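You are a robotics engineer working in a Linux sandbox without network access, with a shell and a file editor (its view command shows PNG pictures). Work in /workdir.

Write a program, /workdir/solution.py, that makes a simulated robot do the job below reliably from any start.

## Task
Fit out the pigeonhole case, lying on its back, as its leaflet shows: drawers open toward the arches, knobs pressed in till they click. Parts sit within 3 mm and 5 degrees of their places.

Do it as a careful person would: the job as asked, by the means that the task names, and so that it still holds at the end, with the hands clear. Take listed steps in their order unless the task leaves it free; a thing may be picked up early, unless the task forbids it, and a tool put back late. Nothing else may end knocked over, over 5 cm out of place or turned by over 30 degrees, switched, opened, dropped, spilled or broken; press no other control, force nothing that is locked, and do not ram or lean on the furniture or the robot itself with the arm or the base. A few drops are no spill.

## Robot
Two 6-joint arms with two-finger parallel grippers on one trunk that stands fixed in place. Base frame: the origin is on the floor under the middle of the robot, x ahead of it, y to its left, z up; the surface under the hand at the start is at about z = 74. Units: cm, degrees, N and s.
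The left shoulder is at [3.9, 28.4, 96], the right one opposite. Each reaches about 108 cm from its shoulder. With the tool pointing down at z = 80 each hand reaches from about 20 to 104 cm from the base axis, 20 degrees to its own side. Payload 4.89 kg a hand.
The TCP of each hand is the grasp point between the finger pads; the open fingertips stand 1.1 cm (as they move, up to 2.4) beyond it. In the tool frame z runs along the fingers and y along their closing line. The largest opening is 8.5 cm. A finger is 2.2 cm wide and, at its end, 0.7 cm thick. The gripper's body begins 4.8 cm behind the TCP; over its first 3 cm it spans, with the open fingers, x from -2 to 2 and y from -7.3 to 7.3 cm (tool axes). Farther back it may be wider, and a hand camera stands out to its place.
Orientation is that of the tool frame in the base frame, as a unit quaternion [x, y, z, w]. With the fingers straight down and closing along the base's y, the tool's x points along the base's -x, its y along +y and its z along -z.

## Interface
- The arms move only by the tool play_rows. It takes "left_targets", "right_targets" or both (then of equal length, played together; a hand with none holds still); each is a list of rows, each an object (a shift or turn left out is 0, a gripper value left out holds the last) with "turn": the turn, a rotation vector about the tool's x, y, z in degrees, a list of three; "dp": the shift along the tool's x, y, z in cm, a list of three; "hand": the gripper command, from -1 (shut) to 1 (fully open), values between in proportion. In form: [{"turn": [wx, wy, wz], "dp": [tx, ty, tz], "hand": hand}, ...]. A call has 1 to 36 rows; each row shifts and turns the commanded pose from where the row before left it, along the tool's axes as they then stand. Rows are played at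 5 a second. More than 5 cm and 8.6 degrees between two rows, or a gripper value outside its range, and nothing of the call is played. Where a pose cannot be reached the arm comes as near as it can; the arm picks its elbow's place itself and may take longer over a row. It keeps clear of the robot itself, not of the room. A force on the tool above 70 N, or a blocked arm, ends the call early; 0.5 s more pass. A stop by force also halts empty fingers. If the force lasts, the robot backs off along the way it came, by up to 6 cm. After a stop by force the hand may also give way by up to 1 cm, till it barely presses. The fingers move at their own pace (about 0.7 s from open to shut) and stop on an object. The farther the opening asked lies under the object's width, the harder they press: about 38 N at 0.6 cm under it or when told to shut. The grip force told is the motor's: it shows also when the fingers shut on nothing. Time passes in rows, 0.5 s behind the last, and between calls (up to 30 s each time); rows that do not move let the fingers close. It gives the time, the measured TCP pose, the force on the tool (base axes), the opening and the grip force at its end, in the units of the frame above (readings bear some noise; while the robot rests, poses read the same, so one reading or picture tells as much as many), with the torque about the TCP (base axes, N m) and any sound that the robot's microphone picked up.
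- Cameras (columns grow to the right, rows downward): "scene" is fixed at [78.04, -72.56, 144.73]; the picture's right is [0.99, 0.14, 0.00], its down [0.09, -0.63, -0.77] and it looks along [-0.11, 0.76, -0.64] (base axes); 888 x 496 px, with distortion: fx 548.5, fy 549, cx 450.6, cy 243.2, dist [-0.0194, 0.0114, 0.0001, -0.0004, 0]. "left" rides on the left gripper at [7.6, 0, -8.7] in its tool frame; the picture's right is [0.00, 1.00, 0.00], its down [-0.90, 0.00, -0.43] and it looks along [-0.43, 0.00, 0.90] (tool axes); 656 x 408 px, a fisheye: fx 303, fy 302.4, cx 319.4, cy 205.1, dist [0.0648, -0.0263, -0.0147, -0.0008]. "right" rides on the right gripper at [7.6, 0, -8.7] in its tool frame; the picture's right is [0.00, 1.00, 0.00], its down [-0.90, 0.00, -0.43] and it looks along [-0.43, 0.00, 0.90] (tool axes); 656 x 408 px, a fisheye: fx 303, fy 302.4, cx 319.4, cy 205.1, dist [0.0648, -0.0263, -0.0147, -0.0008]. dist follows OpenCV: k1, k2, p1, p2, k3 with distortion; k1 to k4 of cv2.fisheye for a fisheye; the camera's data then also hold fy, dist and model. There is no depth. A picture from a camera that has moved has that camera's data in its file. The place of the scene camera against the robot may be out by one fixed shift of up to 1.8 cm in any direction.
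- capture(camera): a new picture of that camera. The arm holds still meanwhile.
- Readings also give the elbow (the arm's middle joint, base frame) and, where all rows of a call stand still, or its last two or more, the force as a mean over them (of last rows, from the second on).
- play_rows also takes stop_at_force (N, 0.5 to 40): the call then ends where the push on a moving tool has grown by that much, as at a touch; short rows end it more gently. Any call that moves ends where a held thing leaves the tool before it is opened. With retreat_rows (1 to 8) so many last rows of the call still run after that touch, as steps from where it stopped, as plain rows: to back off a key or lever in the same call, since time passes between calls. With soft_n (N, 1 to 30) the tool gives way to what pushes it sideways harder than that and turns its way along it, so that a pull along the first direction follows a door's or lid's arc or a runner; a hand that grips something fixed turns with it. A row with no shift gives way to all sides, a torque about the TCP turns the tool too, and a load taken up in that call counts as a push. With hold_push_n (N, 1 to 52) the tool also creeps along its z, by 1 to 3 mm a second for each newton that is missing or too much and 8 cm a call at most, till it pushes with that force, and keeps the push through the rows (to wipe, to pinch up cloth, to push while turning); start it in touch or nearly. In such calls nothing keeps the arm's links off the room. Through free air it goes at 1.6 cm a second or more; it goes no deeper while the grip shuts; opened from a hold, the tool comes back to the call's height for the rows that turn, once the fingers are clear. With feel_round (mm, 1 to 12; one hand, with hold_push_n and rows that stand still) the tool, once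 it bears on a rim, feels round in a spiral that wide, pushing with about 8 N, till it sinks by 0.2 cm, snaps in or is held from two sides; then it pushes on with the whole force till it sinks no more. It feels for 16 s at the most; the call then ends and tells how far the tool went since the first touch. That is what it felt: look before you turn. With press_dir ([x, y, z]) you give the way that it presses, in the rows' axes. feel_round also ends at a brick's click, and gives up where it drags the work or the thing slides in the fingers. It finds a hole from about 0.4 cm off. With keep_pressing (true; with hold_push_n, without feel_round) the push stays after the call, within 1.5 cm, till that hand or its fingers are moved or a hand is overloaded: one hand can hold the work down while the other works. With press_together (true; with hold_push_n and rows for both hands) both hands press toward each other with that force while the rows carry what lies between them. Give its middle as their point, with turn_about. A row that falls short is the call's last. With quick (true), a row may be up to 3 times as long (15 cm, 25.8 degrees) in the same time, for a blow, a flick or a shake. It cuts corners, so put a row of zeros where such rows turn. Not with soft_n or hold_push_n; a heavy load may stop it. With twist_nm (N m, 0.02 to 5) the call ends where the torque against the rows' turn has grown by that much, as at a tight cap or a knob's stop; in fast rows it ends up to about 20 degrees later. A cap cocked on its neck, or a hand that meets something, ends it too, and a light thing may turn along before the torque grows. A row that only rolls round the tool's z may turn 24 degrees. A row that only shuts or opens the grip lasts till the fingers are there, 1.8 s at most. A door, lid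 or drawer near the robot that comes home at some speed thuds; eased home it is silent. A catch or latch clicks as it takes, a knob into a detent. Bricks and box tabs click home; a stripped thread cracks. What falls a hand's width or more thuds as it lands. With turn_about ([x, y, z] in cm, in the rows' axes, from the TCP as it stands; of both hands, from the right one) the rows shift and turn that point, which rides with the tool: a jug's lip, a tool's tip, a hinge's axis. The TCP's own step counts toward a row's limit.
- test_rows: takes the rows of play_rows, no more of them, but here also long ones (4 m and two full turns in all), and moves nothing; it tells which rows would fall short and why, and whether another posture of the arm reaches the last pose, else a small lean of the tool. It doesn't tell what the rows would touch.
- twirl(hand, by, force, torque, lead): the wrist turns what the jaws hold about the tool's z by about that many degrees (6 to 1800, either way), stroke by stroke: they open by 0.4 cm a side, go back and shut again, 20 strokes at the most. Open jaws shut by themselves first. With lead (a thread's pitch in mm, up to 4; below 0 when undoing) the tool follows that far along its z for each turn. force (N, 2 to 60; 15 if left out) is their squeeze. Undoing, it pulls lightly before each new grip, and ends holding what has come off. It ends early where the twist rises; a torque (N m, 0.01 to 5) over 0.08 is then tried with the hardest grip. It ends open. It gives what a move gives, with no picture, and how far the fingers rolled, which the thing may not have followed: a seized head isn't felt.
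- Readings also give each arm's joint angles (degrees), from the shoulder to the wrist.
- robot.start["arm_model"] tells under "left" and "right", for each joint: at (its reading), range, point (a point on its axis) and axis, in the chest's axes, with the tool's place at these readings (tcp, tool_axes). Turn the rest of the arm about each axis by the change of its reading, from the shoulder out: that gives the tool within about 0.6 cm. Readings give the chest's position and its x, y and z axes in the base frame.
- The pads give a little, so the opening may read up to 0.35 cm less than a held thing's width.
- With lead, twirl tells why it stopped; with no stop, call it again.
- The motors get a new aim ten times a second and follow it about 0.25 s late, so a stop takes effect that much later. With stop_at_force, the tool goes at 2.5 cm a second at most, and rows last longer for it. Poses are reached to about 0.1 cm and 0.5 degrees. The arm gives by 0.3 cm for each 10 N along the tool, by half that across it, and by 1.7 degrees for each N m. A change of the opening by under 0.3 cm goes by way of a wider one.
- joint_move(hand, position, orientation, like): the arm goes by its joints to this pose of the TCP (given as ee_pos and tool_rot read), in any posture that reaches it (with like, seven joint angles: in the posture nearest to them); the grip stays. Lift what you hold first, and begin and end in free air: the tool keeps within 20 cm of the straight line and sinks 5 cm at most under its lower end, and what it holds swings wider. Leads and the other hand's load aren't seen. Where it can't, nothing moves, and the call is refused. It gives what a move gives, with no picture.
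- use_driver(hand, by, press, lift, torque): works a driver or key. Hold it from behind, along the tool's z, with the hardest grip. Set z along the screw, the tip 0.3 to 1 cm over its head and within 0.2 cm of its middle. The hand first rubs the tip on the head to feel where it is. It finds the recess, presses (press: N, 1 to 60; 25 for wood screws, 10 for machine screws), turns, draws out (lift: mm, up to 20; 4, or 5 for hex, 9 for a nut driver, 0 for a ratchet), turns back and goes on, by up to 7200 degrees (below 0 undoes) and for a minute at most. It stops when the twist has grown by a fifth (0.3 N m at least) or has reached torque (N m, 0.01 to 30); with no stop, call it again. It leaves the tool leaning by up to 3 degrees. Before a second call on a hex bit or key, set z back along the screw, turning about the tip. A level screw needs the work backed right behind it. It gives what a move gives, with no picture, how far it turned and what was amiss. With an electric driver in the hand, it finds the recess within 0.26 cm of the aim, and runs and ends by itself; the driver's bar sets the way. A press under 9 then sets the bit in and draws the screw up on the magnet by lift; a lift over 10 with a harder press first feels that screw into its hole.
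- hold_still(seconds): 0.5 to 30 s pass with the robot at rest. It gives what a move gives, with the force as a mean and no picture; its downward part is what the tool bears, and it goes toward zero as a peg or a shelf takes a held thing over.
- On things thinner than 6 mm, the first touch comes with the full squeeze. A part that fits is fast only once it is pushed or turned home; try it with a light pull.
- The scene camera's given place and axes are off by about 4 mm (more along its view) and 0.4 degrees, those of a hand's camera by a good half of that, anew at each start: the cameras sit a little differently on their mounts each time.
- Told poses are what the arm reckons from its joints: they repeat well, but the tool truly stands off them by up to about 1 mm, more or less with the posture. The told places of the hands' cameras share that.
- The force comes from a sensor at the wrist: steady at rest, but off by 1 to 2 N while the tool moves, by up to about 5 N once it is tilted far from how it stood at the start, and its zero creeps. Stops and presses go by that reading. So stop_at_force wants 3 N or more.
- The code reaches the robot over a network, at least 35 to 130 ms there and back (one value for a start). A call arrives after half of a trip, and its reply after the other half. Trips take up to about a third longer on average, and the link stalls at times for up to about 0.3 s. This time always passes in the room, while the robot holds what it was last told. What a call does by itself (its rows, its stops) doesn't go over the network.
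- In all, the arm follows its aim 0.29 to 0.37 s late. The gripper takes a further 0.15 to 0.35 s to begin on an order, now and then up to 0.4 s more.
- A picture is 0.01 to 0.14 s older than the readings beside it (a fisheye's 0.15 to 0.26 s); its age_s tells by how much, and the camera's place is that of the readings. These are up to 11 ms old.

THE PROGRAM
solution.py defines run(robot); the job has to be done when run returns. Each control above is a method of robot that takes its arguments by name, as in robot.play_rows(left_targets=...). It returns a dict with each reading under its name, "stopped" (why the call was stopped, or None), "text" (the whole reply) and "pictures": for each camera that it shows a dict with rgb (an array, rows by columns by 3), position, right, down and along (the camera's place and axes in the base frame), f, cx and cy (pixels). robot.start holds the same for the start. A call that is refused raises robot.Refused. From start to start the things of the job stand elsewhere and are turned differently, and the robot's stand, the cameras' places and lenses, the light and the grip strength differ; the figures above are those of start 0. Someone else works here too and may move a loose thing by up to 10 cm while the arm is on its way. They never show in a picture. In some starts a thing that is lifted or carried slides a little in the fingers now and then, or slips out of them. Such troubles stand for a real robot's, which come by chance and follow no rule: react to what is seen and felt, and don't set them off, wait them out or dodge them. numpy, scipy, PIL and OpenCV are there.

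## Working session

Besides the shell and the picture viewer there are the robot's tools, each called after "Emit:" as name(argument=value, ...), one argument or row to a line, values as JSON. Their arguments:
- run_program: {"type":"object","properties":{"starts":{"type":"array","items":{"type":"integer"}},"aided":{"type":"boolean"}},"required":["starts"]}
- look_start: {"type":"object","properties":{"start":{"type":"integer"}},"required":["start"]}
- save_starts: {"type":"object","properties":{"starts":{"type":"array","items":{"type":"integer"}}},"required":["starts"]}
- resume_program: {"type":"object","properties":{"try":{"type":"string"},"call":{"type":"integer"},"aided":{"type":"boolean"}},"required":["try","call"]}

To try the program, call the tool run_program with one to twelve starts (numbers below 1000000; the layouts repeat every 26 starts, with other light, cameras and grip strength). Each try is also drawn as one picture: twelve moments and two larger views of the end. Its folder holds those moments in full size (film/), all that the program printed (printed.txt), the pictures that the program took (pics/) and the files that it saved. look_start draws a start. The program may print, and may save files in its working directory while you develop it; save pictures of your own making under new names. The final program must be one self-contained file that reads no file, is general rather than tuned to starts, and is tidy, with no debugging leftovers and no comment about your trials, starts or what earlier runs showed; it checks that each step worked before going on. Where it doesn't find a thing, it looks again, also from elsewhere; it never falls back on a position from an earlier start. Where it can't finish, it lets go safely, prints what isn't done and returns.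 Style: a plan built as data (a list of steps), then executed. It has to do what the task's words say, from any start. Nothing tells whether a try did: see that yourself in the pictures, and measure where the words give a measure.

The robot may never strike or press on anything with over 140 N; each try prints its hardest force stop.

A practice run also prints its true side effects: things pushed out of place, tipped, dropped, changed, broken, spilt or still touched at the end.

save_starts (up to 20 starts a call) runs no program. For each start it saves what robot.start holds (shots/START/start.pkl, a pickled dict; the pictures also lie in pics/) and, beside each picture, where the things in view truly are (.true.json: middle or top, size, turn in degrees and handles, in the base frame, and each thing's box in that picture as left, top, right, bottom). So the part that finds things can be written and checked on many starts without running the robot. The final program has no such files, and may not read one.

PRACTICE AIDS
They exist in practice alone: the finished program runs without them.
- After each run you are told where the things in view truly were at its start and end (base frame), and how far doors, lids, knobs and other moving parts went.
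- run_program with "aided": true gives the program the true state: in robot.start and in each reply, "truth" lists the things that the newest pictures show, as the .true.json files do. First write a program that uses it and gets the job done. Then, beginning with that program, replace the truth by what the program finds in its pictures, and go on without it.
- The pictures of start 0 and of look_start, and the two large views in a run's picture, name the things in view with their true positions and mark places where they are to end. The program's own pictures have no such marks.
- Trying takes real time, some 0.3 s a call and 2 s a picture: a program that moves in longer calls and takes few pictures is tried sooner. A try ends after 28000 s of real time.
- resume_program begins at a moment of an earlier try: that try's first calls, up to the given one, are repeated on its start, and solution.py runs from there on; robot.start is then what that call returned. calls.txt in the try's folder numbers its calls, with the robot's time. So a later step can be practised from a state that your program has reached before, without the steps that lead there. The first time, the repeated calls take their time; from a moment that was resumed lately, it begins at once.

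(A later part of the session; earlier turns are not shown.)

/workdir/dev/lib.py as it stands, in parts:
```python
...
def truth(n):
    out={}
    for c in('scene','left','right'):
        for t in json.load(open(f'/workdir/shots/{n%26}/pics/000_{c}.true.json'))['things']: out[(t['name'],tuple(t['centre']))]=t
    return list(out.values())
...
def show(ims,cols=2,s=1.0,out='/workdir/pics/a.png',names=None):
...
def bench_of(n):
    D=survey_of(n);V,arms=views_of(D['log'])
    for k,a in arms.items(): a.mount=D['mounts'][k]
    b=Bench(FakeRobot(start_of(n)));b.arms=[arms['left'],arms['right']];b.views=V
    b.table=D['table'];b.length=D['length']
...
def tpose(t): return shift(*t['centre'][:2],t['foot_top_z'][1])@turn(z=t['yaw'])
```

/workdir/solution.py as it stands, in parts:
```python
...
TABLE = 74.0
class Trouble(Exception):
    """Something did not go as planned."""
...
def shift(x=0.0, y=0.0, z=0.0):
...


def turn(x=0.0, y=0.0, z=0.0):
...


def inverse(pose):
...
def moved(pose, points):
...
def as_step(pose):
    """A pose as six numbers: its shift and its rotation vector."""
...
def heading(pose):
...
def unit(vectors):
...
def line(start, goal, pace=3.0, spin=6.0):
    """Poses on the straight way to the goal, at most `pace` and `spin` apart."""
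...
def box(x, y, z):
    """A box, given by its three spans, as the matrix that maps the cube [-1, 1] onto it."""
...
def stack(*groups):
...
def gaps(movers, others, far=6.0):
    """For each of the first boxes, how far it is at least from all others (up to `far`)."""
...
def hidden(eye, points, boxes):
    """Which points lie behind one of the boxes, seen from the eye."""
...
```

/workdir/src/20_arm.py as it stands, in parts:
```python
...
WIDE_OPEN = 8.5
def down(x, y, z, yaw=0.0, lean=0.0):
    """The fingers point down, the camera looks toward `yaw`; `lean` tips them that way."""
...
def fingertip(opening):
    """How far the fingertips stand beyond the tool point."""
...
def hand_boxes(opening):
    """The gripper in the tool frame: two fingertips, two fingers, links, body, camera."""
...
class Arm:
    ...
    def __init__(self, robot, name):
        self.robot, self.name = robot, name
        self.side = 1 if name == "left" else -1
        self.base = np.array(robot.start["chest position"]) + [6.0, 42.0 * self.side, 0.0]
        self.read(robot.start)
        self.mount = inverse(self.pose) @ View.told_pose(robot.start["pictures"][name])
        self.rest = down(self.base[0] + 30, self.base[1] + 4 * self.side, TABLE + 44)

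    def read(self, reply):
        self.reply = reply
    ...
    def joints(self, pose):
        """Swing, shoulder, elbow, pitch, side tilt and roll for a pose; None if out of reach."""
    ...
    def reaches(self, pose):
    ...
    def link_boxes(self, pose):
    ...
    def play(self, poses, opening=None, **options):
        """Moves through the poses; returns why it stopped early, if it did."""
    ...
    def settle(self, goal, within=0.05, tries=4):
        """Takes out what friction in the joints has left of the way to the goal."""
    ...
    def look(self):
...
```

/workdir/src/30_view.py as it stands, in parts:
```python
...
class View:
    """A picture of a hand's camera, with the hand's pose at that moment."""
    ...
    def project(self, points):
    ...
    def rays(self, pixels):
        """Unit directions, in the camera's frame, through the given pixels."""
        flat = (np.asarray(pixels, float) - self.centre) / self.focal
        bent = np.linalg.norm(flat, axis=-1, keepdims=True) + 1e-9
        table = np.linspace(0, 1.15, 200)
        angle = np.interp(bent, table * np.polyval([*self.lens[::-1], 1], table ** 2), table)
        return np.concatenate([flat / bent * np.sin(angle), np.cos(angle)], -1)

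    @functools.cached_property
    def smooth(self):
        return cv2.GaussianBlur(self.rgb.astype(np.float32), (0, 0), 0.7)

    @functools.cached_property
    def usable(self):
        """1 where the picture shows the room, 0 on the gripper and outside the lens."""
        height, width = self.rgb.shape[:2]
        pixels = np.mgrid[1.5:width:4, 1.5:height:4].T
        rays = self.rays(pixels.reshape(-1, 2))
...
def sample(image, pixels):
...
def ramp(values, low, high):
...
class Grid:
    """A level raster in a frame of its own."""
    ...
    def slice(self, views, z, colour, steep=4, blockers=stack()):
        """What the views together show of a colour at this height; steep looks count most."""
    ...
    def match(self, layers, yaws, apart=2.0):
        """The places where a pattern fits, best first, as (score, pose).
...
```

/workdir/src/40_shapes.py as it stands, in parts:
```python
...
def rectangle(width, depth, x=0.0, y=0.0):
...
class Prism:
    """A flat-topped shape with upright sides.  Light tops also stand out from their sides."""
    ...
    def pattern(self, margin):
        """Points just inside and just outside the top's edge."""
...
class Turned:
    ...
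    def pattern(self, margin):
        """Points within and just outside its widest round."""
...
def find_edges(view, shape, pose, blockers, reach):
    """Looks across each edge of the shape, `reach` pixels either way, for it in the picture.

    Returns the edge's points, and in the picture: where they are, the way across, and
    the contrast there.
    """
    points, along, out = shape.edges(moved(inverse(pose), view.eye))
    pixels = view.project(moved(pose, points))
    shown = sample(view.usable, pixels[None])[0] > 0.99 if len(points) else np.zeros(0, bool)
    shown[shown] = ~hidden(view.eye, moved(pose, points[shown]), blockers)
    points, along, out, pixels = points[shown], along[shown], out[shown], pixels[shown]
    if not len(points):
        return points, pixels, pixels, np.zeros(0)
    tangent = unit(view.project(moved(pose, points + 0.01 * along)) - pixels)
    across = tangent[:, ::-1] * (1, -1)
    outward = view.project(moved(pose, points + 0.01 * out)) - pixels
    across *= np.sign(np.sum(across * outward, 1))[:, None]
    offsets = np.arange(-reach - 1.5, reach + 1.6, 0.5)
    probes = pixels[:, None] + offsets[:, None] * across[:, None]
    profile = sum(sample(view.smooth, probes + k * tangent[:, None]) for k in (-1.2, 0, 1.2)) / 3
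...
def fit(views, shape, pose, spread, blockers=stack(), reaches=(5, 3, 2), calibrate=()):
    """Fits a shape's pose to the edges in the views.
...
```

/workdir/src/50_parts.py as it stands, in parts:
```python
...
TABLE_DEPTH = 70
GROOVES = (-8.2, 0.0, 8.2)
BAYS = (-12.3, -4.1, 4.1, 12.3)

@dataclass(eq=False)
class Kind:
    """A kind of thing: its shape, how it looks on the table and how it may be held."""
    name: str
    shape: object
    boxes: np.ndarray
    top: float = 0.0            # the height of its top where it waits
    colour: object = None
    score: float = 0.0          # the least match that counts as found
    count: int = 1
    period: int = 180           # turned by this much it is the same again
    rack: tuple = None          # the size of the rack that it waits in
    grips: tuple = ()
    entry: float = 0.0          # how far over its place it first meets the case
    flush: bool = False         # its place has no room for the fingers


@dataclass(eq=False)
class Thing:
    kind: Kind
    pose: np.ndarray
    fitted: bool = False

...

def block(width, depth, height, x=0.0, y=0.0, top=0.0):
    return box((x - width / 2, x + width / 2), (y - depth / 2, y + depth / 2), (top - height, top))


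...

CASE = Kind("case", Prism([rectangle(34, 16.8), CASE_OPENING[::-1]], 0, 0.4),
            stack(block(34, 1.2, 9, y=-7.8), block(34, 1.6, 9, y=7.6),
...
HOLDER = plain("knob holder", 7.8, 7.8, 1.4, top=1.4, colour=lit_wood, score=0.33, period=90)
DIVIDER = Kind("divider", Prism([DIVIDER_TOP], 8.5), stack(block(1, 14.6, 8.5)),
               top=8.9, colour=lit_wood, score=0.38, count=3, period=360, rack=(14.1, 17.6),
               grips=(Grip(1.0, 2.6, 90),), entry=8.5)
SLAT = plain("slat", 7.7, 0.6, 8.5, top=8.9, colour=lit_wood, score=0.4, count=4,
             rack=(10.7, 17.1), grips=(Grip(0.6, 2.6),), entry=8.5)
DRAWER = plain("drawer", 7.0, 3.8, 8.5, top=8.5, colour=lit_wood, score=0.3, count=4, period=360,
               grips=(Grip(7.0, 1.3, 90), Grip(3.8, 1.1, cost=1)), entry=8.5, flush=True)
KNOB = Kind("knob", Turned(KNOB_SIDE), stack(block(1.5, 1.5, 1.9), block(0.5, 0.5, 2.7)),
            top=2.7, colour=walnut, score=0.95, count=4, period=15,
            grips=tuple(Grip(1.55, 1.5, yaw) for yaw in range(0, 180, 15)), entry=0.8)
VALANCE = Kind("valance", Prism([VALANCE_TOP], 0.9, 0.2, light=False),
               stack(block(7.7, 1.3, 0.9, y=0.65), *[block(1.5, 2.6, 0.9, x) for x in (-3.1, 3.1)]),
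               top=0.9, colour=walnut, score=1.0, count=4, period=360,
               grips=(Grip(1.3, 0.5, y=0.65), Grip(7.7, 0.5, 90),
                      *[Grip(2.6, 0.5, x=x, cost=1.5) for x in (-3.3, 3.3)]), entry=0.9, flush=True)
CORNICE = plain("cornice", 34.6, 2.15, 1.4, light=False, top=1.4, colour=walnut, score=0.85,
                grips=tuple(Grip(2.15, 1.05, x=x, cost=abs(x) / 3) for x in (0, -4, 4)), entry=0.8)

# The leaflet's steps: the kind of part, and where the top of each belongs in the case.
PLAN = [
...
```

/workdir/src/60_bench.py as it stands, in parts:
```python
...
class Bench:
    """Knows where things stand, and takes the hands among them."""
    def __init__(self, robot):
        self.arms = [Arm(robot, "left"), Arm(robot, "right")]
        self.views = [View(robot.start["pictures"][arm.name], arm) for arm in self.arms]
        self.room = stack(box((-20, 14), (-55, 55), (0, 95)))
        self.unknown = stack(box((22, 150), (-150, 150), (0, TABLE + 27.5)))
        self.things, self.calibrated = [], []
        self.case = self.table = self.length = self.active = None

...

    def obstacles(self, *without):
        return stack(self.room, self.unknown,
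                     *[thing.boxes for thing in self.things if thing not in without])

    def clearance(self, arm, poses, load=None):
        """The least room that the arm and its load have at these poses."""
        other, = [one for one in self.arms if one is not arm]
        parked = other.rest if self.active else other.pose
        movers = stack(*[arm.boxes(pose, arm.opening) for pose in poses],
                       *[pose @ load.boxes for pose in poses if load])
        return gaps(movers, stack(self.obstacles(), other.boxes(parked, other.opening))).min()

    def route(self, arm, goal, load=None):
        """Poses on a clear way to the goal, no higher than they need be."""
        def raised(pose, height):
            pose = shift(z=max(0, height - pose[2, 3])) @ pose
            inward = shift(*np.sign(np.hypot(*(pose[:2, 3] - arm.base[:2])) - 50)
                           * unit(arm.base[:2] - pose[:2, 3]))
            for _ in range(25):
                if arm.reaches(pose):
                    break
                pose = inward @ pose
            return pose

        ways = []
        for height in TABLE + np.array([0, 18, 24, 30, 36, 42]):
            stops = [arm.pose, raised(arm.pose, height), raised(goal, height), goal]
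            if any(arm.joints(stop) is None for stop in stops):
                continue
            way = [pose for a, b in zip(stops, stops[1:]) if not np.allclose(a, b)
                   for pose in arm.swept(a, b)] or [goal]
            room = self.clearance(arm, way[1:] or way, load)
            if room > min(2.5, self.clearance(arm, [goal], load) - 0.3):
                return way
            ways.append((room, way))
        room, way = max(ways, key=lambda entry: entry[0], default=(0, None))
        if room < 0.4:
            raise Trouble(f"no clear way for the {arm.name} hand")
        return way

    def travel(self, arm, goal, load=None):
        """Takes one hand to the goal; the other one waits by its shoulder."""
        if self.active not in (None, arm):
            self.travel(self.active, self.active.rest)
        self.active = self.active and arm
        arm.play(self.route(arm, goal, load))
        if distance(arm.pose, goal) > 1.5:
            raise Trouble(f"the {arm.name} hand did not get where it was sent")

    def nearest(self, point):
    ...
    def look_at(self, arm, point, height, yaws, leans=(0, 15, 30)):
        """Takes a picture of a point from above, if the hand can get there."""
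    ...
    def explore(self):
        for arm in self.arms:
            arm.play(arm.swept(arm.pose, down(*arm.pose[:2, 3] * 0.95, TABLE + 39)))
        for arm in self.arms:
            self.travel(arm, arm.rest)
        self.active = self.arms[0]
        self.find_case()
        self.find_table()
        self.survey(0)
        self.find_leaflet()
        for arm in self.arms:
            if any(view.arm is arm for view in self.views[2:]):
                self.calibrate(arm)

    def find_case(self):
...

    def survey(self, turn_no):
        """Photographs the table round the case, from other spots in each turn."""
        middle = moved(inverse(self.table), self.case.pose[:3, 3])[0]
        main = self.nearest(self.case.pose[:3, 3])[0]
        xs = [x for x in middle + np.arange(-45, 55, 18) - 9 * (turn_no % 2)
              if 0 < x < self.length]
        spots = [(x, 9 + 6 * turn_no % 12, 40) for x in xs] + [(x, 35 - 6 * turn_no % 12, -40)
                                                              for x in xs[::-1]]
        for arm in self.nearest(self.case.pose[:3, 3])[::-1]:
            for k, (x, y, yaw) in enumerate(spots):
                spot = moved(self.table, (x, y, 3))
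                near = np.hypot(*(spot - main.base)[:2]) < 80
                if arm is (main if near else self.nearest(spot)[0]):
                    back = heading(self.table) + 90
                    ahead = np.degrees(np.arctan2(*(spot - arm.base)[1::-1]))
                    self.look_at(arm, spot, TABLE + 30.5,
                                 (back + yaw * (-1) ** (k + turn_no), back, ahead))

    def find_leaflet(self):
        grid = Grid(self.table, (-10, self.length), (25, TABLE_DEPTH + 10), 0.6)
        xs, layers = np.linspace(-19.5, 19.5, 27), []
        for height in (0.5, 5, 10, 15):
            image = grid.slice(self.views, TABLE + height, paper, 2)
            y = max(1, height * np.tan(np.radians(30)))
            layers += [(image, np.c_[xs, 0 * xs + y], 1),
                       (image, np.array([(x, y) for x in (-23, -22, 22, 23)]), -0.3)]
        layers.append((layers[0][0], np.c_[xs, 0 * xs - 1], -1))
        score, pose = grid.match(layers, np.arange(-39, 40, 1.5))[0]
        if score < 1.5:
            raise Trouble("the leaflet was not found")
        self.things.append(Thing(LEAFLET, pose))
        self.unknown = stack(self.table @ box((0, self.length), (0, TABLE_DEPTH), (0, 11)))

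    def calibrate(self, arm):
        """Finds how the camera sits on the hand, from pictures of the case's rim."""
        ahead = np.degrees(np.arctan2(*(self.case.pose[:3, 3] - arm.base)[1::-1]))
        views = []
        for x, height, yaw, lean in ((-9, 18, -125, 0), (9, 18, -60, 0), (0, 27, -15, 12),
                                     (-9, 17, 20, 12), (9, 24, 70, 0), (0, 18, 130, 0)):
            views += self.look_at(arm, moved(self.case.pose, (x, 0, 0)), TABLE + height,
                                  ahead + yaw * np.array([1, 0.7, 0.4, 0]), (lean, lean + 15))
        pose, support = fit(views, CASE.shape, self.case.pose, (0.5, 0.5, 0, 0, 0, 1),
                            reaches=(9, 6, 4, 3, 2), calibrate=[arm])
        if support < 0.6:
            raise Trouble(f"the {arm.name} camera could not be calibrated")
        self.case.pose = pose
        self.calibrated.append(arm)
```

```bash
cd /workdir && python - <<'EOF'
p='src/50_parts.py';s=open(p).read()
a=s.index('@dataclass\nclass Grip');b=s.index('def block(')
s=s[:a]+'''@dataclass
class Grip:
    """How the fingertips take a part: across `width`, along the part's y turned by `yaw`."""
    width: float
    depth: float
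    yaw: float = 0.0
    aside: float = 0.0          # off the part's middle, across the closing line
    along: float = 0.0          # off the part's middle, along the closing line
    cost: float = 0.0

    @property
    def opening(self):
        return min(WIDE_OPEN, self.width + 1.4)

    def hold(self, flip, lean):
        """The tool's pose in the part's frame; leant, the fingertips' corners keep the depth."""
        ahead = 1.1 * np.sin(np.radians(lean))
        return (turn(z=self.yaw) @ shift(self.aside, self.along, abs(ahead) - self.depth)
                @ turn(z=flip) @ down(ahead, 0, 0, lean=lean) @ shift(z=-fingertip(self.width)))


'''+s[b:]
s=s.replace("grips=(Grip(1.0, 2.6, 90),), entry=8.5)","grips=[Grip(1.0, 2.6, 90, aside, cost=abs(aside) / 3) for aside in (0, -4, 4)],\n               entry=8.5)")
s=s.replace("grips=tuple(Grip(1.55, 1.5, yaw) for yaw in range(0, 180, 15)), entry=0.8)","grips=[Grip(1.55, 1.5, yaw, aside, cost=3 * abs(aside))\n                   for aside in (0, -0.45, 0.45) for yaw in range(0, 180, 15)], entry=0.8)")
s=s.replace("Grip(1.3, 0.5, y=0.65), Grip(7.7, 0.5, 90),","Grip(1.3, 0.5, along=0.65), Grip(7.7, 0.5, 90),").replace("Grip(2.6, 0.5, x=x, cost=1.5)","Grip(2.6, 0.5, aside=x, cost=1.5)")
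s=s.replace("grips=tuple(Grip(2.15, 1.05, x=x, cost=abs(x) / 3) for x in (0, -4, 4)), entry=0.8)","grips=[Grip(2.15, 1.05, aside=x, cost=abs(x) / 2) for x in (0, -4, 4, -8, 8)],\n                entry=0.8)")
s=s.replace("    flush: bool = False         # its place has no room for the fingers\n","    flush: bool = False         # its place has no room for the fingers\n    widest: float = 0.0         # how far below its top its outline is widest\n")
s=s.replace("count=4, period=15,","count=4, period=15, widest=0.6,")
s=s.replace('''CASE = Kind("case"''','''HOLE = [(0.35 * np.cos(angle), -0.35 * np.sin(angle)) for angle in np.radians(range(0, 360, 36))]
DRAWER_FRONT = Prism([rectangle(7, 3.8), np.array(HOLE)], 0, 0.8)

CASE = Kind("case"''')
a=s.index("# The leaflet's steps")
s=s[:a]+'''# The leaflet's steps: a kind of part, and where its top belongs in the case.
PLAN = [*[(DIVIDER, shift(x, -0.2)) for x in GROOVES],
        *[(SLAT, shift(x, -2.85)) for x in BAYS],
        *[(DRAWER, shift(x, -5.2)) for x in BAYS],
        *[(KNOB, shift(x, -5.2, 1.9)) for x in BAYS],
        *[(VALANCE, shift(x, 5.48)) for x in BAYS],
        (CORNICE, shift(0, 7.6, 1.4))]


'''
open(p,'w').write(s)

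p='src/30_view.py';s=open(p).read()
s=s.replace('''    @functools.cached_property
    def tones(self):''','''    def shows(self, points, blockers):
        """Which of the points are in plain sight."""
        return ((sample(self.usable, self.project(points)[None])[0] > 0.99)
                & ~hidden(self.eye, points, blockers))

    @functools.cached_property
    def tones(self):''')
open(p,'w').write(s)

p='src/40_shapes.py';s=open(p).read()
s=s.replace('''    pixels = view.project(moved(pose, points))
    shown = sample(view.usable, pixels[None])[0] > 0.99 if len(points) else np.zeros(0, bool)
    shown[shown] = ~hidden(view.eye, moved(pose, points[shown]), blockers)
    points, along, out, pixels = points[shown], along[shown], out[shown], pixels[shown]
''','''    shown = view.shows(moved(pose, points), blockers)
    points, along, out = points[shown], along[shown], out[shown]
    pixels = view.project(moved(pose, points))
''')
open(p,'w').write(s)

p='src/60_bench.py';s=open(p).read()
s=s.replace('''        self.unknown = stack(self.table @ box((0, self.length), (0, TABLE_DEPTH), (0, 11)))
''','''        self.unknown = stack(self.table @ box((0, self.length), (0, TABLE_DEPTH), (0, 10.2)))
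''')
s=s.replace('''    def obstacles(self, *without):
        return stack(self.room, self.unknown,
                     *[thing.boxes for thing in self.things if thing not in without])
''','''    def boxes(self, *without):
        return stack(*[thing.boxes for thing in self.things if thing not in without])
''')
s=s.replace('''                       *[pose @ load.boxes for pose in poses if load])
        return gaps(movers, stack(self.obstacles(), other.boxes(parked, other.opening))).min()
''','''                       *[pose @ arm.load.boxes for pose in poses if arm.load])
        return gaps(movers, stack(self.room, self.unknown, self.boxes(),
                                  other.boxes(parked, other.opening))).min()
''')
s=s.replace("def clearance(self, arm, poses, load=None)","def clearance(self, arm, poses)").replace("def route(self, arm, goal, load=None)","def route(self, arm, goal)").replace("way[1:] or way, load)","way[1:] or way)").replace("[goal], load)","[goal])").replace("def travel(self, arm, goal, load=None)","def travel(self, arm, goal)").replace("self.route(arm, goal, load)","self.route(arm, goal)")
s=s.replace('''        self.survey(0)
        self.find_leaflet()
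        for arm in self.arms:
            if any(view.arm is arm for view in self.views[2:]):
                self.calibrate(arm)
''','''        del self.views[:2]
        self.survey()
        self.find_leaflet()
        for arm in {view.arm: None for view in self.views}:
            self.calibrate(arm)
''')
s=s.replace('''    def survey(self, turn_no):
        """Photographs the table round the case, from other spots in each turn."""
''','''    def survey(self):
        """Photographs the table round the case, from other spots each time."""
        turn_no = next(self.surveys)
''')
s=s.replace("        self.things, self.calibrated = [], []\n","        self.things, self.calibrated, self.surveys = [], [], itertools.count()\n")
s=s.replace('''        """Finds how the camera sits on the hand, from pictures of the case's rim."""
''','''        """Finds how the camera sits on the hand, from pictures of the case's rim."""
        if arm in self.calibrated:
            return
''')
s=s.replace("for x, height, yaw, lean in ((-9, 18, -125, 0), (9, 18, -60, 0), (0, 27, -15, 12),\n                                     (-9, 17, 20, 12), (9, 24, 70, 0), (0, 18, 130, 0)):","for x, height, yaw, lean in ((-9, 18, -125, 0), (9, 18, -60, 0), (0, 27, -15, 12),\n                                     (-9, 17, 20, 12), (9, 24, 70, 0), (0, 18, 130, 0)):")
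open(p,'w').write(s)

p='src/20_arm.py';s=open(p).read()
s=s.replace("        self.rest = down(self.base[0] + 30, self.base[1] + 4 * self.side, TABLE + 44)\n","        self.rest = down(self.base[0] + 30, self.base[1] + 4 * self.side, TABLE + 44)\n        self.load = None        # the part in the fingers, with its pose in the tool's frame\n")
open(p,'w').write(s)
EOF
cat > src/70_finder.py <<'EOF'
# ------------------------------------------------------------------- finding the parts

class Finder:
    """Finds the loose parts on the bench, and finds them again when they have moved."""

    def __init__(self, bench):
        self.bench = bench

    def loose(self, kind):
        return [thing for thing in self.bench.things if thing.kind is kind and not thing.fitted]

    def missing(self, *kinds):
        return [kind for kind in kinds
                if sum(thing.kind is kind for thing in self.bench.things) < kind.count]

    def take_stock(self, *kinds):
        """Surveys the table afresh while parts of these kinds are unaccounted for."""
        bench = self.bench
        for again in (False, True, True, True):
            if again and self.missing(*kinds):
                bench.views = []
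                bench.survey()
            for kind in self.missing(*kinds):
                self.search(kind, bench.views, Grid(bench.table, (-4, bench.length),
                                                    (-4, TABLE_DEPTH), 0.2))

    def seek(self, kind, spot):
        """Looks for a part round the spot where it was last, then all over the table."""
        bench = self.bench
        bench.views = []
        for yaw in heading(bench.table) + np.array([30, 150, 90, -90]):
            toward = moved(turn(z=yaw), (-3, 0, 0))
            for arm in bench.nearest(spot):
                if arm in bench.calibrated and bench.look_at(
                        arm, spot + toward, TABLE + 28, yaw + np.array([0, 30, -30, 60, -60])):
                    break
        self.search(kind, bench.views, Grid(shift(*spot[:2], TABLE), (-35, 35), (-35, 35), 0.2))
        self.take_stock(kind)

    def search(self, kind, views, grid):
        """Adds to the bench's things those of this kind that the views show."""
        bench = self.bench
        image = grid.slice(views, TABLE + kind.top - kind.widest, kind.colour, 4, bench.boxes())
        inside, outside = kind.shape.pattern(0.25)
        yaws = np.arange(0, kind.period, 50 / (5 + abs(inside).max() * 1.5))
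        for score, pose in grid.match([(image, inside, 1), (image, outside, -1)], yaws, 1.4):
            pose, others = shift(z=kind.top) @ pose, bench.boxes()
            if score < kind.score or not self.missing(kind):
                break
            if gaps(pose @ kind.boxes, others).min() < -0.4:
                continue
            best = self.best_views(views, pose, others)
            pose, support = max((fit(best, kind.shape, pose @ turn(z=yaw), (0.3, 0.3, 0.1, 0, 0, 4),
                                     others, (4, 3, 2)) for yaw in (0, 180)), key=lambda e: e[1])
            if support > 0.38:
                bench.things.append(Thing(kind, pose))
                if kind is DRAWER:
                    self.face(bench.things[-1], views)
        if kind.rack and len(self.loose(kind)) == kind.count:
            pose = self.loose(kind)[0].pose.copy()
            pose[:2, 3] = np.mean([thing.pose[:2, 3] for thing in self.loose(kind)], 0)
            bench.things.append(Thing(Kind("rack", None, stack(block(*kind.rack, 1.9, top=-7))), pose))

    @staticmethod
    def best_views(views, pose, blockers):
        point = pose[:3, 3]
        seeing = [view for view in views if view.shows(point[None], blockers)[0]]
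        return sorted(seeing, key=lambda view: np.sum((view.eye - point) ** 2)
                      / (view.eye - point)[2])[:5]

    def face(self, drawer, views):
        """Turns a drawer's frame so that y points out of its open side.

        Into the open side the light falls from above, so it is darkest under the front.
        """
        bench, vote = self.bench, 0.0
        across, depths = np.mgrid[-2.7:2.7:7j, 1.3:7.9:12j].reshape(2, -1)
        for yaw in (None, -90, 90, -60, 120, -120, 60):
            if yaw is not None:
                way = drawer.pose @ turn(z=yaw)
                views = bench.look_at(bench.nearest(way[:3, 3])[0], moved(way, (-8, 0, -4)),
                                      TABLE + 18, [heading(way)], (0, 15))
            for view, side in itertools.product(views, (1, -1)):
                points = moved(drawer.pose, np.c_[across, 0 * across + 1.9 * side, -depths])
                facing = side * unit(view.eye - points.mean(0)) @ drawer.pose[:3, 1]
                shown = view.shows(points, bench.boxes(drawer))
                if facing > 0.28 and shown.mean() > 0.6:
                    light = sample(view.tones, view.project(points)[None])[0, shown, 2]
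                    vote += side * facing * (np.polyfit(depths[shown], light, 1)[0] - 0.015)
            if abs(vote) > 0.04:
                break
        drawer.pose = drawer.pose @ turn(z=180 * (vote < 0))


EOF
cat > src/80_fitter.py <<'EOF'
# -------------------------------------------------------------------- fitting the parts

CARRY = TABLE + 13.0
LEANS = (0, 10, -10, 20, -20, 30, -30, 40, -40, 50, -50)


@dataclass
class Move:
    """A way to take a part from where it is to a goal."""
    arm: Arm
    part: Thing
    grip: Grip
    hold: np.ndarray
    goal: np.ndarray


def lifted(pose, opening, load=stack()):
    """The pose straight above at which hand and load pass over all that is on the table."""
    boxes = pose @ stack(hand_boxes(round(opening, 1)), load)
    lowest = (boxes[:, 2, 3] - abs(boxes[:, 2, :3]).sum(1)).min()
    return shift(z=max(0.0, CARRY - lowest)) @ pose


def shortfall(room, wanted):
    return np.inf if room < 0.12 else 6 * max(0.0, 1 - room / wanted) ** 2


class Fitter:
    """Works through the plan, one part at a time."""

    def __init__(self, bench):
        self.bench, self.finder = bench, Finder(bench)

    # ---- choosing how to hold a part

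    def trouble_at(self, arm, pose, grip, load, others, tips_need):
        """How awkward it is for the hand to stand at this pose, and to rise from it."""
        top = lifted(pose, grip.opening, load)
        if not (arm.reaches(pose) and arm.reaches(top)):
            return np.inf
        hand = pose @ stack(hand_boxes(round(grip.width, 1))[:2], hand_boxes(round(grip.opening, 1)))
        room = self.bench.room
        return (shortfall(gaps(hand[:6], others).min(), tips_need)
                + shortfall(gaps(hand[6:], stack(others, room)).min(), 1.0)
                + shortfall(gaps(arm.link_boxes(pose), stack(others, room)).min() - 1.5, 2.0)
                + max(0, 30 - arm.joints(top)[2]) / 15)

    def choose(self, parts, goals, shunned=()):
        """The least awkward way to take one of the parts to one of the goals, or None."""
        bench, kind = self.bench, parts[0].kind
        options = [(grip.cost + abs(lean) / 10 + 0.3 * (arm is not bench.active), arm, grip, flip, lean)
                   for arm in bench.arms for grip in kind.grips for flip in (0, 180) for lean in LEANS]
        around = [bench.boxes(part) for part in parts]
        least, best = np.inf, None
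        for cost, arm, grip, flip, lean in sorted(options, key=lambda option: option[0]):
            hold = grip.hold(flip, lean)
            load = inverse(hold) @ kind.boxes
            for part, others in zip(parts, around):
                if cost >= least:
                    return best
                pose = part.pose @ hold
                total = cost + self.trouble_at(arm, pose, grip, load, others, 0.7)
                if total < least:
                    eye = (pose @ arm.mount)[:3, 3]
                    total += 3 * hidden(eye, moved(part.pose, kind.shape.points[::5]), others).mean()
                    total += 2 * sum(move.arm is arm and np.allclose(move.hold, hold) for move in shunned)
                for goal in goals if total < least else ():
                    proud = shift(z=(grip.depth + 0.25) * kind.flush)
                    both = total + self.trouble_at(arm, proud @ goal @ hold, grip, load, others, 0.2)
                    if both < least:
                        least, best = both, Move(arm, part, grip, hold, goal)
        return best

    def goals(self, kind, pose):
        """The pose, turned in all the ways in which the part looks the same."""
        return [pose @ turn(z=yaw) for yaw in range(0, 360, max(kind.period, 45))]

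    # ---- taking a part

    def pick(self, move):
        """Looks at the part on the way down to it, grips it and lifts it."""
        bench, arm, part, grip = self.bench, move.arm, move.part, move.grip
        kind, others = part.kind, bench.boxes(part)
        spread = (0.3, 0.3, 0.1, 0, 0, 2 * (kind is not KNOB))
        views = []
        if kind is CORNICE:
            for x in (-13, 13):
                views += bench.look_at(arm, moved(part.pose, (x, 0, 0)), TABLE + 18,
                                       heading(part.pose) + np.array([90, -90, 45, -45, 0, 180]))
        bench.travel(arm, lifted(part.pose @ move.hold, grip.opening))
        arm.grip(grip.opening)
        for descend in (True, False):
            views.append(arm.look())
            pose, support = fit(views, kind.shape, part.pose, spread, others, (6, 4, 3, 2))
            seen = fit(views[-1:], kind.shape, pose, (0.1, 0.1, 0, 0, 0, 0), others, (3,))[1]
            note("pick", support, seen, as_step(inverse(part.pose) @ pose))
            if min(support, seen) < 0.35:
                raise Trouble(f"the {kind.name} is not where it was")
            part.pose = pose
            grasp = pose @ move.hold
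            if descend:
                near = shift(z=grip.depth + 1.0) @ grasp
                way = (line(arm.pose, shift(z=arm.pose[2, 3] - grasp[2, 3]) @ grasp))
                if arm.play(way + line(way[-1], near, 0.5) + line(near, grasp, 0.2), stop_at_force=5):
                    raise Trouble(f"the fingers met something beside the {kind.name}")
        arm.settle(grasp)
        arm.grip(0)
        arm.load = Thing(kind, inverse(move.hold))
        self.check_held(move)
        bench.things.remove(part)
        note("shut", arm.opening, arm.force, self.in_hand(move, arm.look(), False))
        clear = shift(z=2.5) @ arm.pose
        arm.play(line(arm.pose, clear, 0.5)
                 + line(clear, lifted(clear, grip.opening, arm.load.boxes), 1.5))
        self.check_held(move)

    @staticmethod
    def check_held(move):
        if abs(move.arm.opening + 0.1 - move.grip.width) > 0.35:
            raise Trouble(f"the {move.part.kind.name} is not in the fingers")

    def in_hand(self, move, view, take=True):
        """Measures how the part sits between the fingers."""
        arm, load = move.arm, move.arm.load
        spread = np.array([0.1, 0.03, 0.1, 0, 1, 0])
        if load.kind is KNOB:
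            spread = np.array([0.1, 0.1, 0.1, 2, 2, 0])
        elif move.grip.yaw:
            spread = spread[[1, 0, 2, 4, 3, 5]]
        pose, support = fit([view], load.kind.shape, view.hand @ load.pose, spread,
                            self.bench.boxes(), (6, 4, 3, 2))
        return support, as_step(move.hold @ inverse(view.hand) @ pose)

    # ---- putting it in

    def sight_case(self, view):
        """Measures the case anew; what is fitted in it goes along."""
        bench, case, load = self.bench, self.bench.case, view.arm.load
        blockers = view.hand @ load.boxes if load else stack()
        pose, support = fit([view], CASE.shape, case.pose, (0.15, 0.15, 0, 0, 0, 0.4), blockers,
                            (5, 3, 2))
        note("case", support, as_step(inverse(case.pose) @ pose))
        if support < 0.4:
            raise Trouble("the case is not where it was")
        change = pose @ inverse(case.pose)
        for thing in bench.things:
            if thing is case or thing.fitted:
                thing.pose = change @ thing.pose

    def insert(self, move):
        bench, arm, kind = self.bench, move.arm, move.part.kind
        place = inverse(bench.case.pose) @ move.goal

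        def tool(height):
            return bench.case.pose @ shift(z=height) @ place @ inverse(arm.load.pose)

        bench.travel(arm, lifted(tool(kind.entry + 2.5), move.grip.opening, arm.load.boxes))
        for step in range(2):
            self.check_held(move)
            view = arm.look()
            self.sight_case(view)
            note("held", self.in_hand(move, view))
            if step == 0:
                arm.move(tool(kind.entry + 0.5), 0.5, stop_at_force=6)
        arm.settle(tool(kind.entry + 0.5))
        end = (move.grip.depth + 0.1) * kind.flush

        def height():
            return arm.pose[2, 3] - tool(0)[2, 3]

        def report(tag):
            note(tag, as_step(inverse(bench.case.pose @ place) @ arm.pose @ arm.load.pose), arm.force)

        report("entry")
        arm.move(tool(max(end, kind.entry - 0.8)), 0.1, stop_at_force=4)
        report("touch")
        if height() > kind.entry - 0.25:
            arm.play([arm.pose] * 3, hold_push_n=8, feel_round=3)
            report("felt")
        if height() > kind.entry - 0.25:
            raise Trouble(f"the {kind.name} does not go in")
        if height() > end + 1.0:
            arm.move(shift(z=end + 0.6 - height()) @ arm.pose, 0.4, stop_at_force=12)
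            report("deep")
        arm.move(shift(z=end - 0.3 - height()) @ arm.pose, 0.1, stop_at_force=6)
        report("home")
        if kind is KNOB:
            arm.play([arm.pose] * 10, hold_push_n=25)
            report("press")
            arm.move(shift(z=0.5) @ arm.pose, 0.25, stop_at_force=3) if 0 else None
        if height() > end + 0.5:
            raise Trouble(f"the {kind.name} is stuck")
        arm.grip(move.grip.opening)
        arm.load = None
        part = Thing(kind, bench.case.pose @ place, True)
        bench.things.append(part)
        arm.move(shift(z=move.grip.depth + 1.5) @ arm.pose, 1.0)
        view = arm.look()
        pose, support = fit([view], DRAWER_FRONT if kind is DRAWER else kind.shape, part.pose,
                            (0.1, 0.1, 0.2, 0, 0, 1), bench.boxes(part) if kind is KNOB else stack())
        note("placed", support, as_step(inverse(part.pose) @ pose))
        arm.move(lifted(arm.pose, arm.opening), 2.0)

    # ---- one step of the plan

    def fit_in(self, kind, place):
        bench, finder, shunned = self.bench, self.finder, []
        finder.take_stock(kind)
        for _ in range(4):
            parts = finder.loose(kind)
            move = parts and self.choose(parts, self.goals(kind, bench.case.pose @ place), shunned)
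            if not move:
                raise Trouble(f"no {kind.name} can be taken to its place")
            note("move", kind.name, place[0, 3], move.arm.name, move.part.pose[:3, 3], move.grip,
                 heading(move.hold), np.degrees(np.arcsin(move.hold[2, 0])))
            bench.calibrate(move.arm)
            try:
                self.pick(move)
            except Trouble as trouble:
                note("trouble", trouble)
                shunned.append(move)
                move.arm.load = None
                move.arm.grip(move.grip.opening)
                move.arm.move(lifted(move.arm.pose, move.arm.opening), 1.5)
                if move.part in bench.things:
                    bench.things.remove(move.part)
                finder.seek(kind, move.part.pose[:3, 3])
                continue
            return self.insert(move)
        raise Trouble(f"the {kind.name} could not be picked up")


def run(robot):
    bench = Bench(robot)
    fitter = Fitter(bench)
    bench.explore()
    fitter.finder.take_stock(DIVIDER, SLAT, DRAWER, HOLDER, CORNICE, VALANCE)
    for kind, place in PLAN:
        fitter.fit_in(kind, place)
EOF
cat > dev/hook.py <<'EOF'

# ---- dev hook
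import pickle as _pickle, time as _time, traceback as _tb, sys as _sys, re as _re
np.set_printoptions(precision=2,suppress=True,linewidth=200)
_LOG=[];_S={'n':0,'t':0,'bench':None,'states':[]}
def _fmt(a):
    if isinstance(a,(float,np.floating)): return f'{a:.2f}'
    if isinstance(a,tuple): return ' '.join(map(_fmt,a))
    if isinstance(a,np.ndarray): return '['+' '.join(f'{x:.2f}' for x in a.ravel())+']'
    if isinstance(a,Grip): return f'G({a.width},{a.depth},{a.yaw},{a.aside})'
    return str(a)
def note(*a): print(f"{_S['t']:.0f}s c{_S['n']} v{len(_LOG)-1}",_fmt(a),flush=True)
def _state(b):
    return dict(things=[(t.kind.name,t.pose.copy(),t.fitted,t.kind.boxes if t.kind.name=='rack' else None) for t in b.things],mounts={a.name:a.mount for a in b.arms},table=b.table,length=b.length,
        room=b.room,unknown=b.unknown,active=b.active and b.active.name,calibrated=[a.name for a in b.calibrated],call=_S['n'],view=len(_LOG))
_vi=View.__init__
def _init(self,picture,arm):
    _vi(self,picture,arm)
    f=_sys._getframe(1);names=[]
    while f and len(names)<5: names.append(f.f_code.co_name);f=f.f_back
    b=_S['bench']
    _LOG.append(dict(tag='/'.join(names[1:4]),arm=arm.name,hand=arm.pose,opening=arm.opening,mount=arm.mount,time=arm.reply['time'],rgb=cv2.imencode('.png',self.rgb)[1],
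        load=arm.load and (arm.load.kind.name,arm.load.pose.copy()),state=b and _state(b)))
    self.no=len(_LOG)-1
View.__init__=_init
_bi=Bench.__init__
def _binit(self,robot): _bi(self,robot);_S['bench']=self
Bench.__init__=_binit
class _Robot:
    def __init__(s,r): s.r=r;s.start=r.start;s.Refused=r.Refused
    def __getattr__(s,name):
        def call(**k):
            out=getattr(s.r,name)(**k);_S['n']+=1;_S['t']=out.get('time',_S['t'])
            extra=[l for l in out['text'].split('\n') if l.strip() and not _re.match(r'(time|left_|right_|chest|picture)',l.strip())]
            if name!='capture' and (extra or out.get('stopped')): note('  >',name,[x for x in k if 'targets' not in x],' | '.join(extra)[:330])
            return out
        return call
_run=run
def run(robot):
    try: _run(_Robot(robot))
    except Exception: note('EXC',_tb.format_exc()[-900:])
    _pickle.dump(dict(log=_LOG,end=_state(_S['bench'])),open('log.pkl','wb'))
EOF
cat > dev/mk.sh <<'EOF'
cd /workdir && cat src/*.py dev/hook.py > solution.py && python -m py_compile solution.py && (python -m pyflakes solution.py 2>/dev/null; true)
EOF
sh dev/mk.sh
cat > dev/t18.py <<'EOF'
exec(open('/workdir/dev/lib.py').read())
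def note(*a): print(*a)
K={'grooved divider':DIVIDER,'shelf slat':SLAT,'stamp drawer':DRAWER,'arched valance':VALANCE}
for n in map(int,sys.argv[1:]):
    b=bench_of(n);b.views=b.views[2:];b.active=b.arms[0];f=Fitter(b);t0=time.time()
    b.survey=lambda:print('survey!');b.look_at=lambda *a,**k:print('look!') or []
    f.finder.take_stock(DIVIDER,SLAT,DRAWER,HOLDER,CORNICE,VALANCE,KNOB);print(n,len(b.things),time.time()-t0)
    for t in truth(n):
        if t['name'] in K:
            d=min([as_step(inverse(tpose(t))@x.pose) for x in b.things if x.kind is K[t['name']]],key=lambda d:np.linalg.norm(d[:3]))
            if np.linalg.norm(d[:3])>.3 or (abs(d[5])>3 and 'slat' not in t['name']): print('  off',t['name'],d)
    for kind,place in PLAN:
        t0=time.time();m=f.choose(f.finder.loose(kind),f.goals(kind,b.case.pose@place))
        print(kind.name[:3],m and (m.arm.name[0],m.grip.width,m.grip.aside,round(np.degrees(np.arcsin(m.hold[2,0])))),f'{time.time()-t0:.1f}',end='; ')
        b.things.remove(m.part if m else f.finder.loose(kind)[0]);b.things.append(Thing(kind,b.case.pose@place,True))
        if m: b.active=m.arm
    print()
EOF
export OMP_NUM_THREADS=1 OPENBLAS_NUM_THREADS=1; python dev/t18.py 0 6
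```

```text
0 25 16.440484285354614
div ('l', 1.0, 0, 0) 0.0; div ('l', 1.0, 0, 0) 0.0; div ('l', 1.0, 0, 0) 0.0; sla ('r', 0.6, 0.0, 0) 0.0; sla ('r', 0.6, 0.0, 0) 0.0; sla ('r', 0.6, 0.0, 0) 0.0; sla ('l', 0.6, 0.0, -10) 0.0; dra ('l', 7.0, 0.0, 0) 0.0; dra ('l', 7.0, 0.0, 0) 0.0; dra ('l', 7.0, 0.0, 0) 0.0; dra ('l', 7.0, 0.0, 0) 0.0; kno ('l', 1.55, 0, 0) 0.0; kno ('l', 1.55, 0, 0) 0.0; kno ('r', 1.55, 0, -10) 0.1; kno ('r', 1.55, 0, -30) 0.1; val ('r', 7.7, 0.0, 0) 0.0; val ('r', 1.3, 0.0, 0) 0.0; val ('l', 7.7, 0.0, -10) 0.0; val ('r', 2.6, 3.3, 20) 0.1; cor ('r', 2.15, 0, 0) 0.0; Traceback (most recent call last):
  File "/workdir/dev/t18.py", line 7, in <module>
    f.finder.take_stock(DIVIDER,SLAT,DRAWER,HOLDER,CORNICE,VALANCE,KNOB);print(n,len(b.things),time.time()-t0)
    ~~~~~~~~~~~~~~~~~~~^^^^^^^^^^^^^^^^^^^^^^^^^^^^^^^^^^^^^^^^^^^^^^^^^
  File "/workdir/src/70_finder.py", line 24, in take_stock
    self.search(kind, bench.views, Grid(bench.table, (-4, bench.length),
    ~~~~~~~~~~~^^^^^^^^^^^^^^^^^^^^^^^^^^^^^^^^^^^^^^^^^^^^^^^^^^^^^^^^^
                                        (-4, TABLE_DEPTH), 0.2))
                                        ^^^^^^^^^^^^^^^^^^^^^^^^
  File "/workdir/src/70_finder.py", line 53, in search
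    pose, support = max((fit(best, kind.shape, pose @ turn(z=yaw), (0.3, 0.3, 0.1, 0, 0, 4),
                    ~~~^^^^^^^^^^^^^^^^^^^^^^^^^^^^^^^^^^^^^^^^^^^^^^^^^^^^^^^^^^^^^^^^^^^^^
                             others, (4, 3, 2)) for yaw in (0, 180)), key=lambda e: e[1])
                             ^^^^^^^^^^^^^^^^^^^^^^^^^^^^^^^^^^^^^^^^^^^^^^^^^^^^^^^^^^^^
  File "/workdir/src/70_finder.py", line 53, in <genexpr>
    pose, support = max((fit(best, kind.shape, pose @ turn(z=yaw), (0.3, 0.3, 0.1, 0, 0, 4),
                         ~~~^^^^^^^^^^^^^^^^^^^^^^^^^^^^^^^^^^^^^^^^^^^^^^^^^^^^^^^^^^^^^^^^
                             others, (4, 3, 2)) for yaw in (0, 180)), key=lambda e: e[1])
                             ^^^^^^^^^^^^^^^^^^
  File "/workdir/src/40_shapes.py", line 148, in fit
    weights = ramp(np.concatenate([edge[3] for edge in edges]), 2, 12)
                   ~~~~~~~~~~~~~~^^^^^^^^^^^^^^^^^^^^^^^^^^^^^
ValueError: need at least one array to concatenate
```

```bash
cd /workdir && python - <<'EOF'
p='src/40_shapes.py';s=open(p).read()
s=s.replace("weights = ramp(np.concatenate([edge[3] for edge in edges]), 2, 12)","weights = ramp(np.concatenate([[], *[edge[3] for edge in edges]]), 2, 12)")
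open(p,'w').write(s)
EOF
sh dev/mk.sh; export OMP_NUM_THREADS=1 OPENBLAS_NUM_THREADS=1; python dev/t18.py 6
```

```text
6 25 13.575559139251709
div ('r', 1.0, 0, 0) 0.0; div ('r', 1.0, 0, 0) 0.0; div ('r', 1.0, 0, 0) 0.0; sla ('r', 0.6, 0.0, 0) 0.0; sla ('r', 0.6, 0.0, 0) 0.0; sla ('r', 0.6, 0.0, 0) 0.0; sla ('r', 0.6, 0.0, 0) 0.0; dra ('r', 7.0, 0.0, 0) 0.0; dra ('r', 7.0, 0.0, 0) 0.0; dra ('r', 7.0, 0.0, 0) 0.0; dra ('r', 7.0, 0.0, 0) 0.0; kno ('r', 1.55, 0, 0) 0.0; kno ('r', 1.55, 0, 0) 0.1; kno ('r', 1.55, 0, 0) 0.1; kno ('r', 1.55, 0, -10) 0.1; val ('r', 7.7, 0.0, 0) 0.0; val ('r', 1.3, 0.0, 0) 0.0; val ('r', 1.3, 0.0, 0) 0.0; val ('r', 7.7, 0.0, 0) 0.0; cor ('r', 2.15, 0, 0) 0.0; 
```

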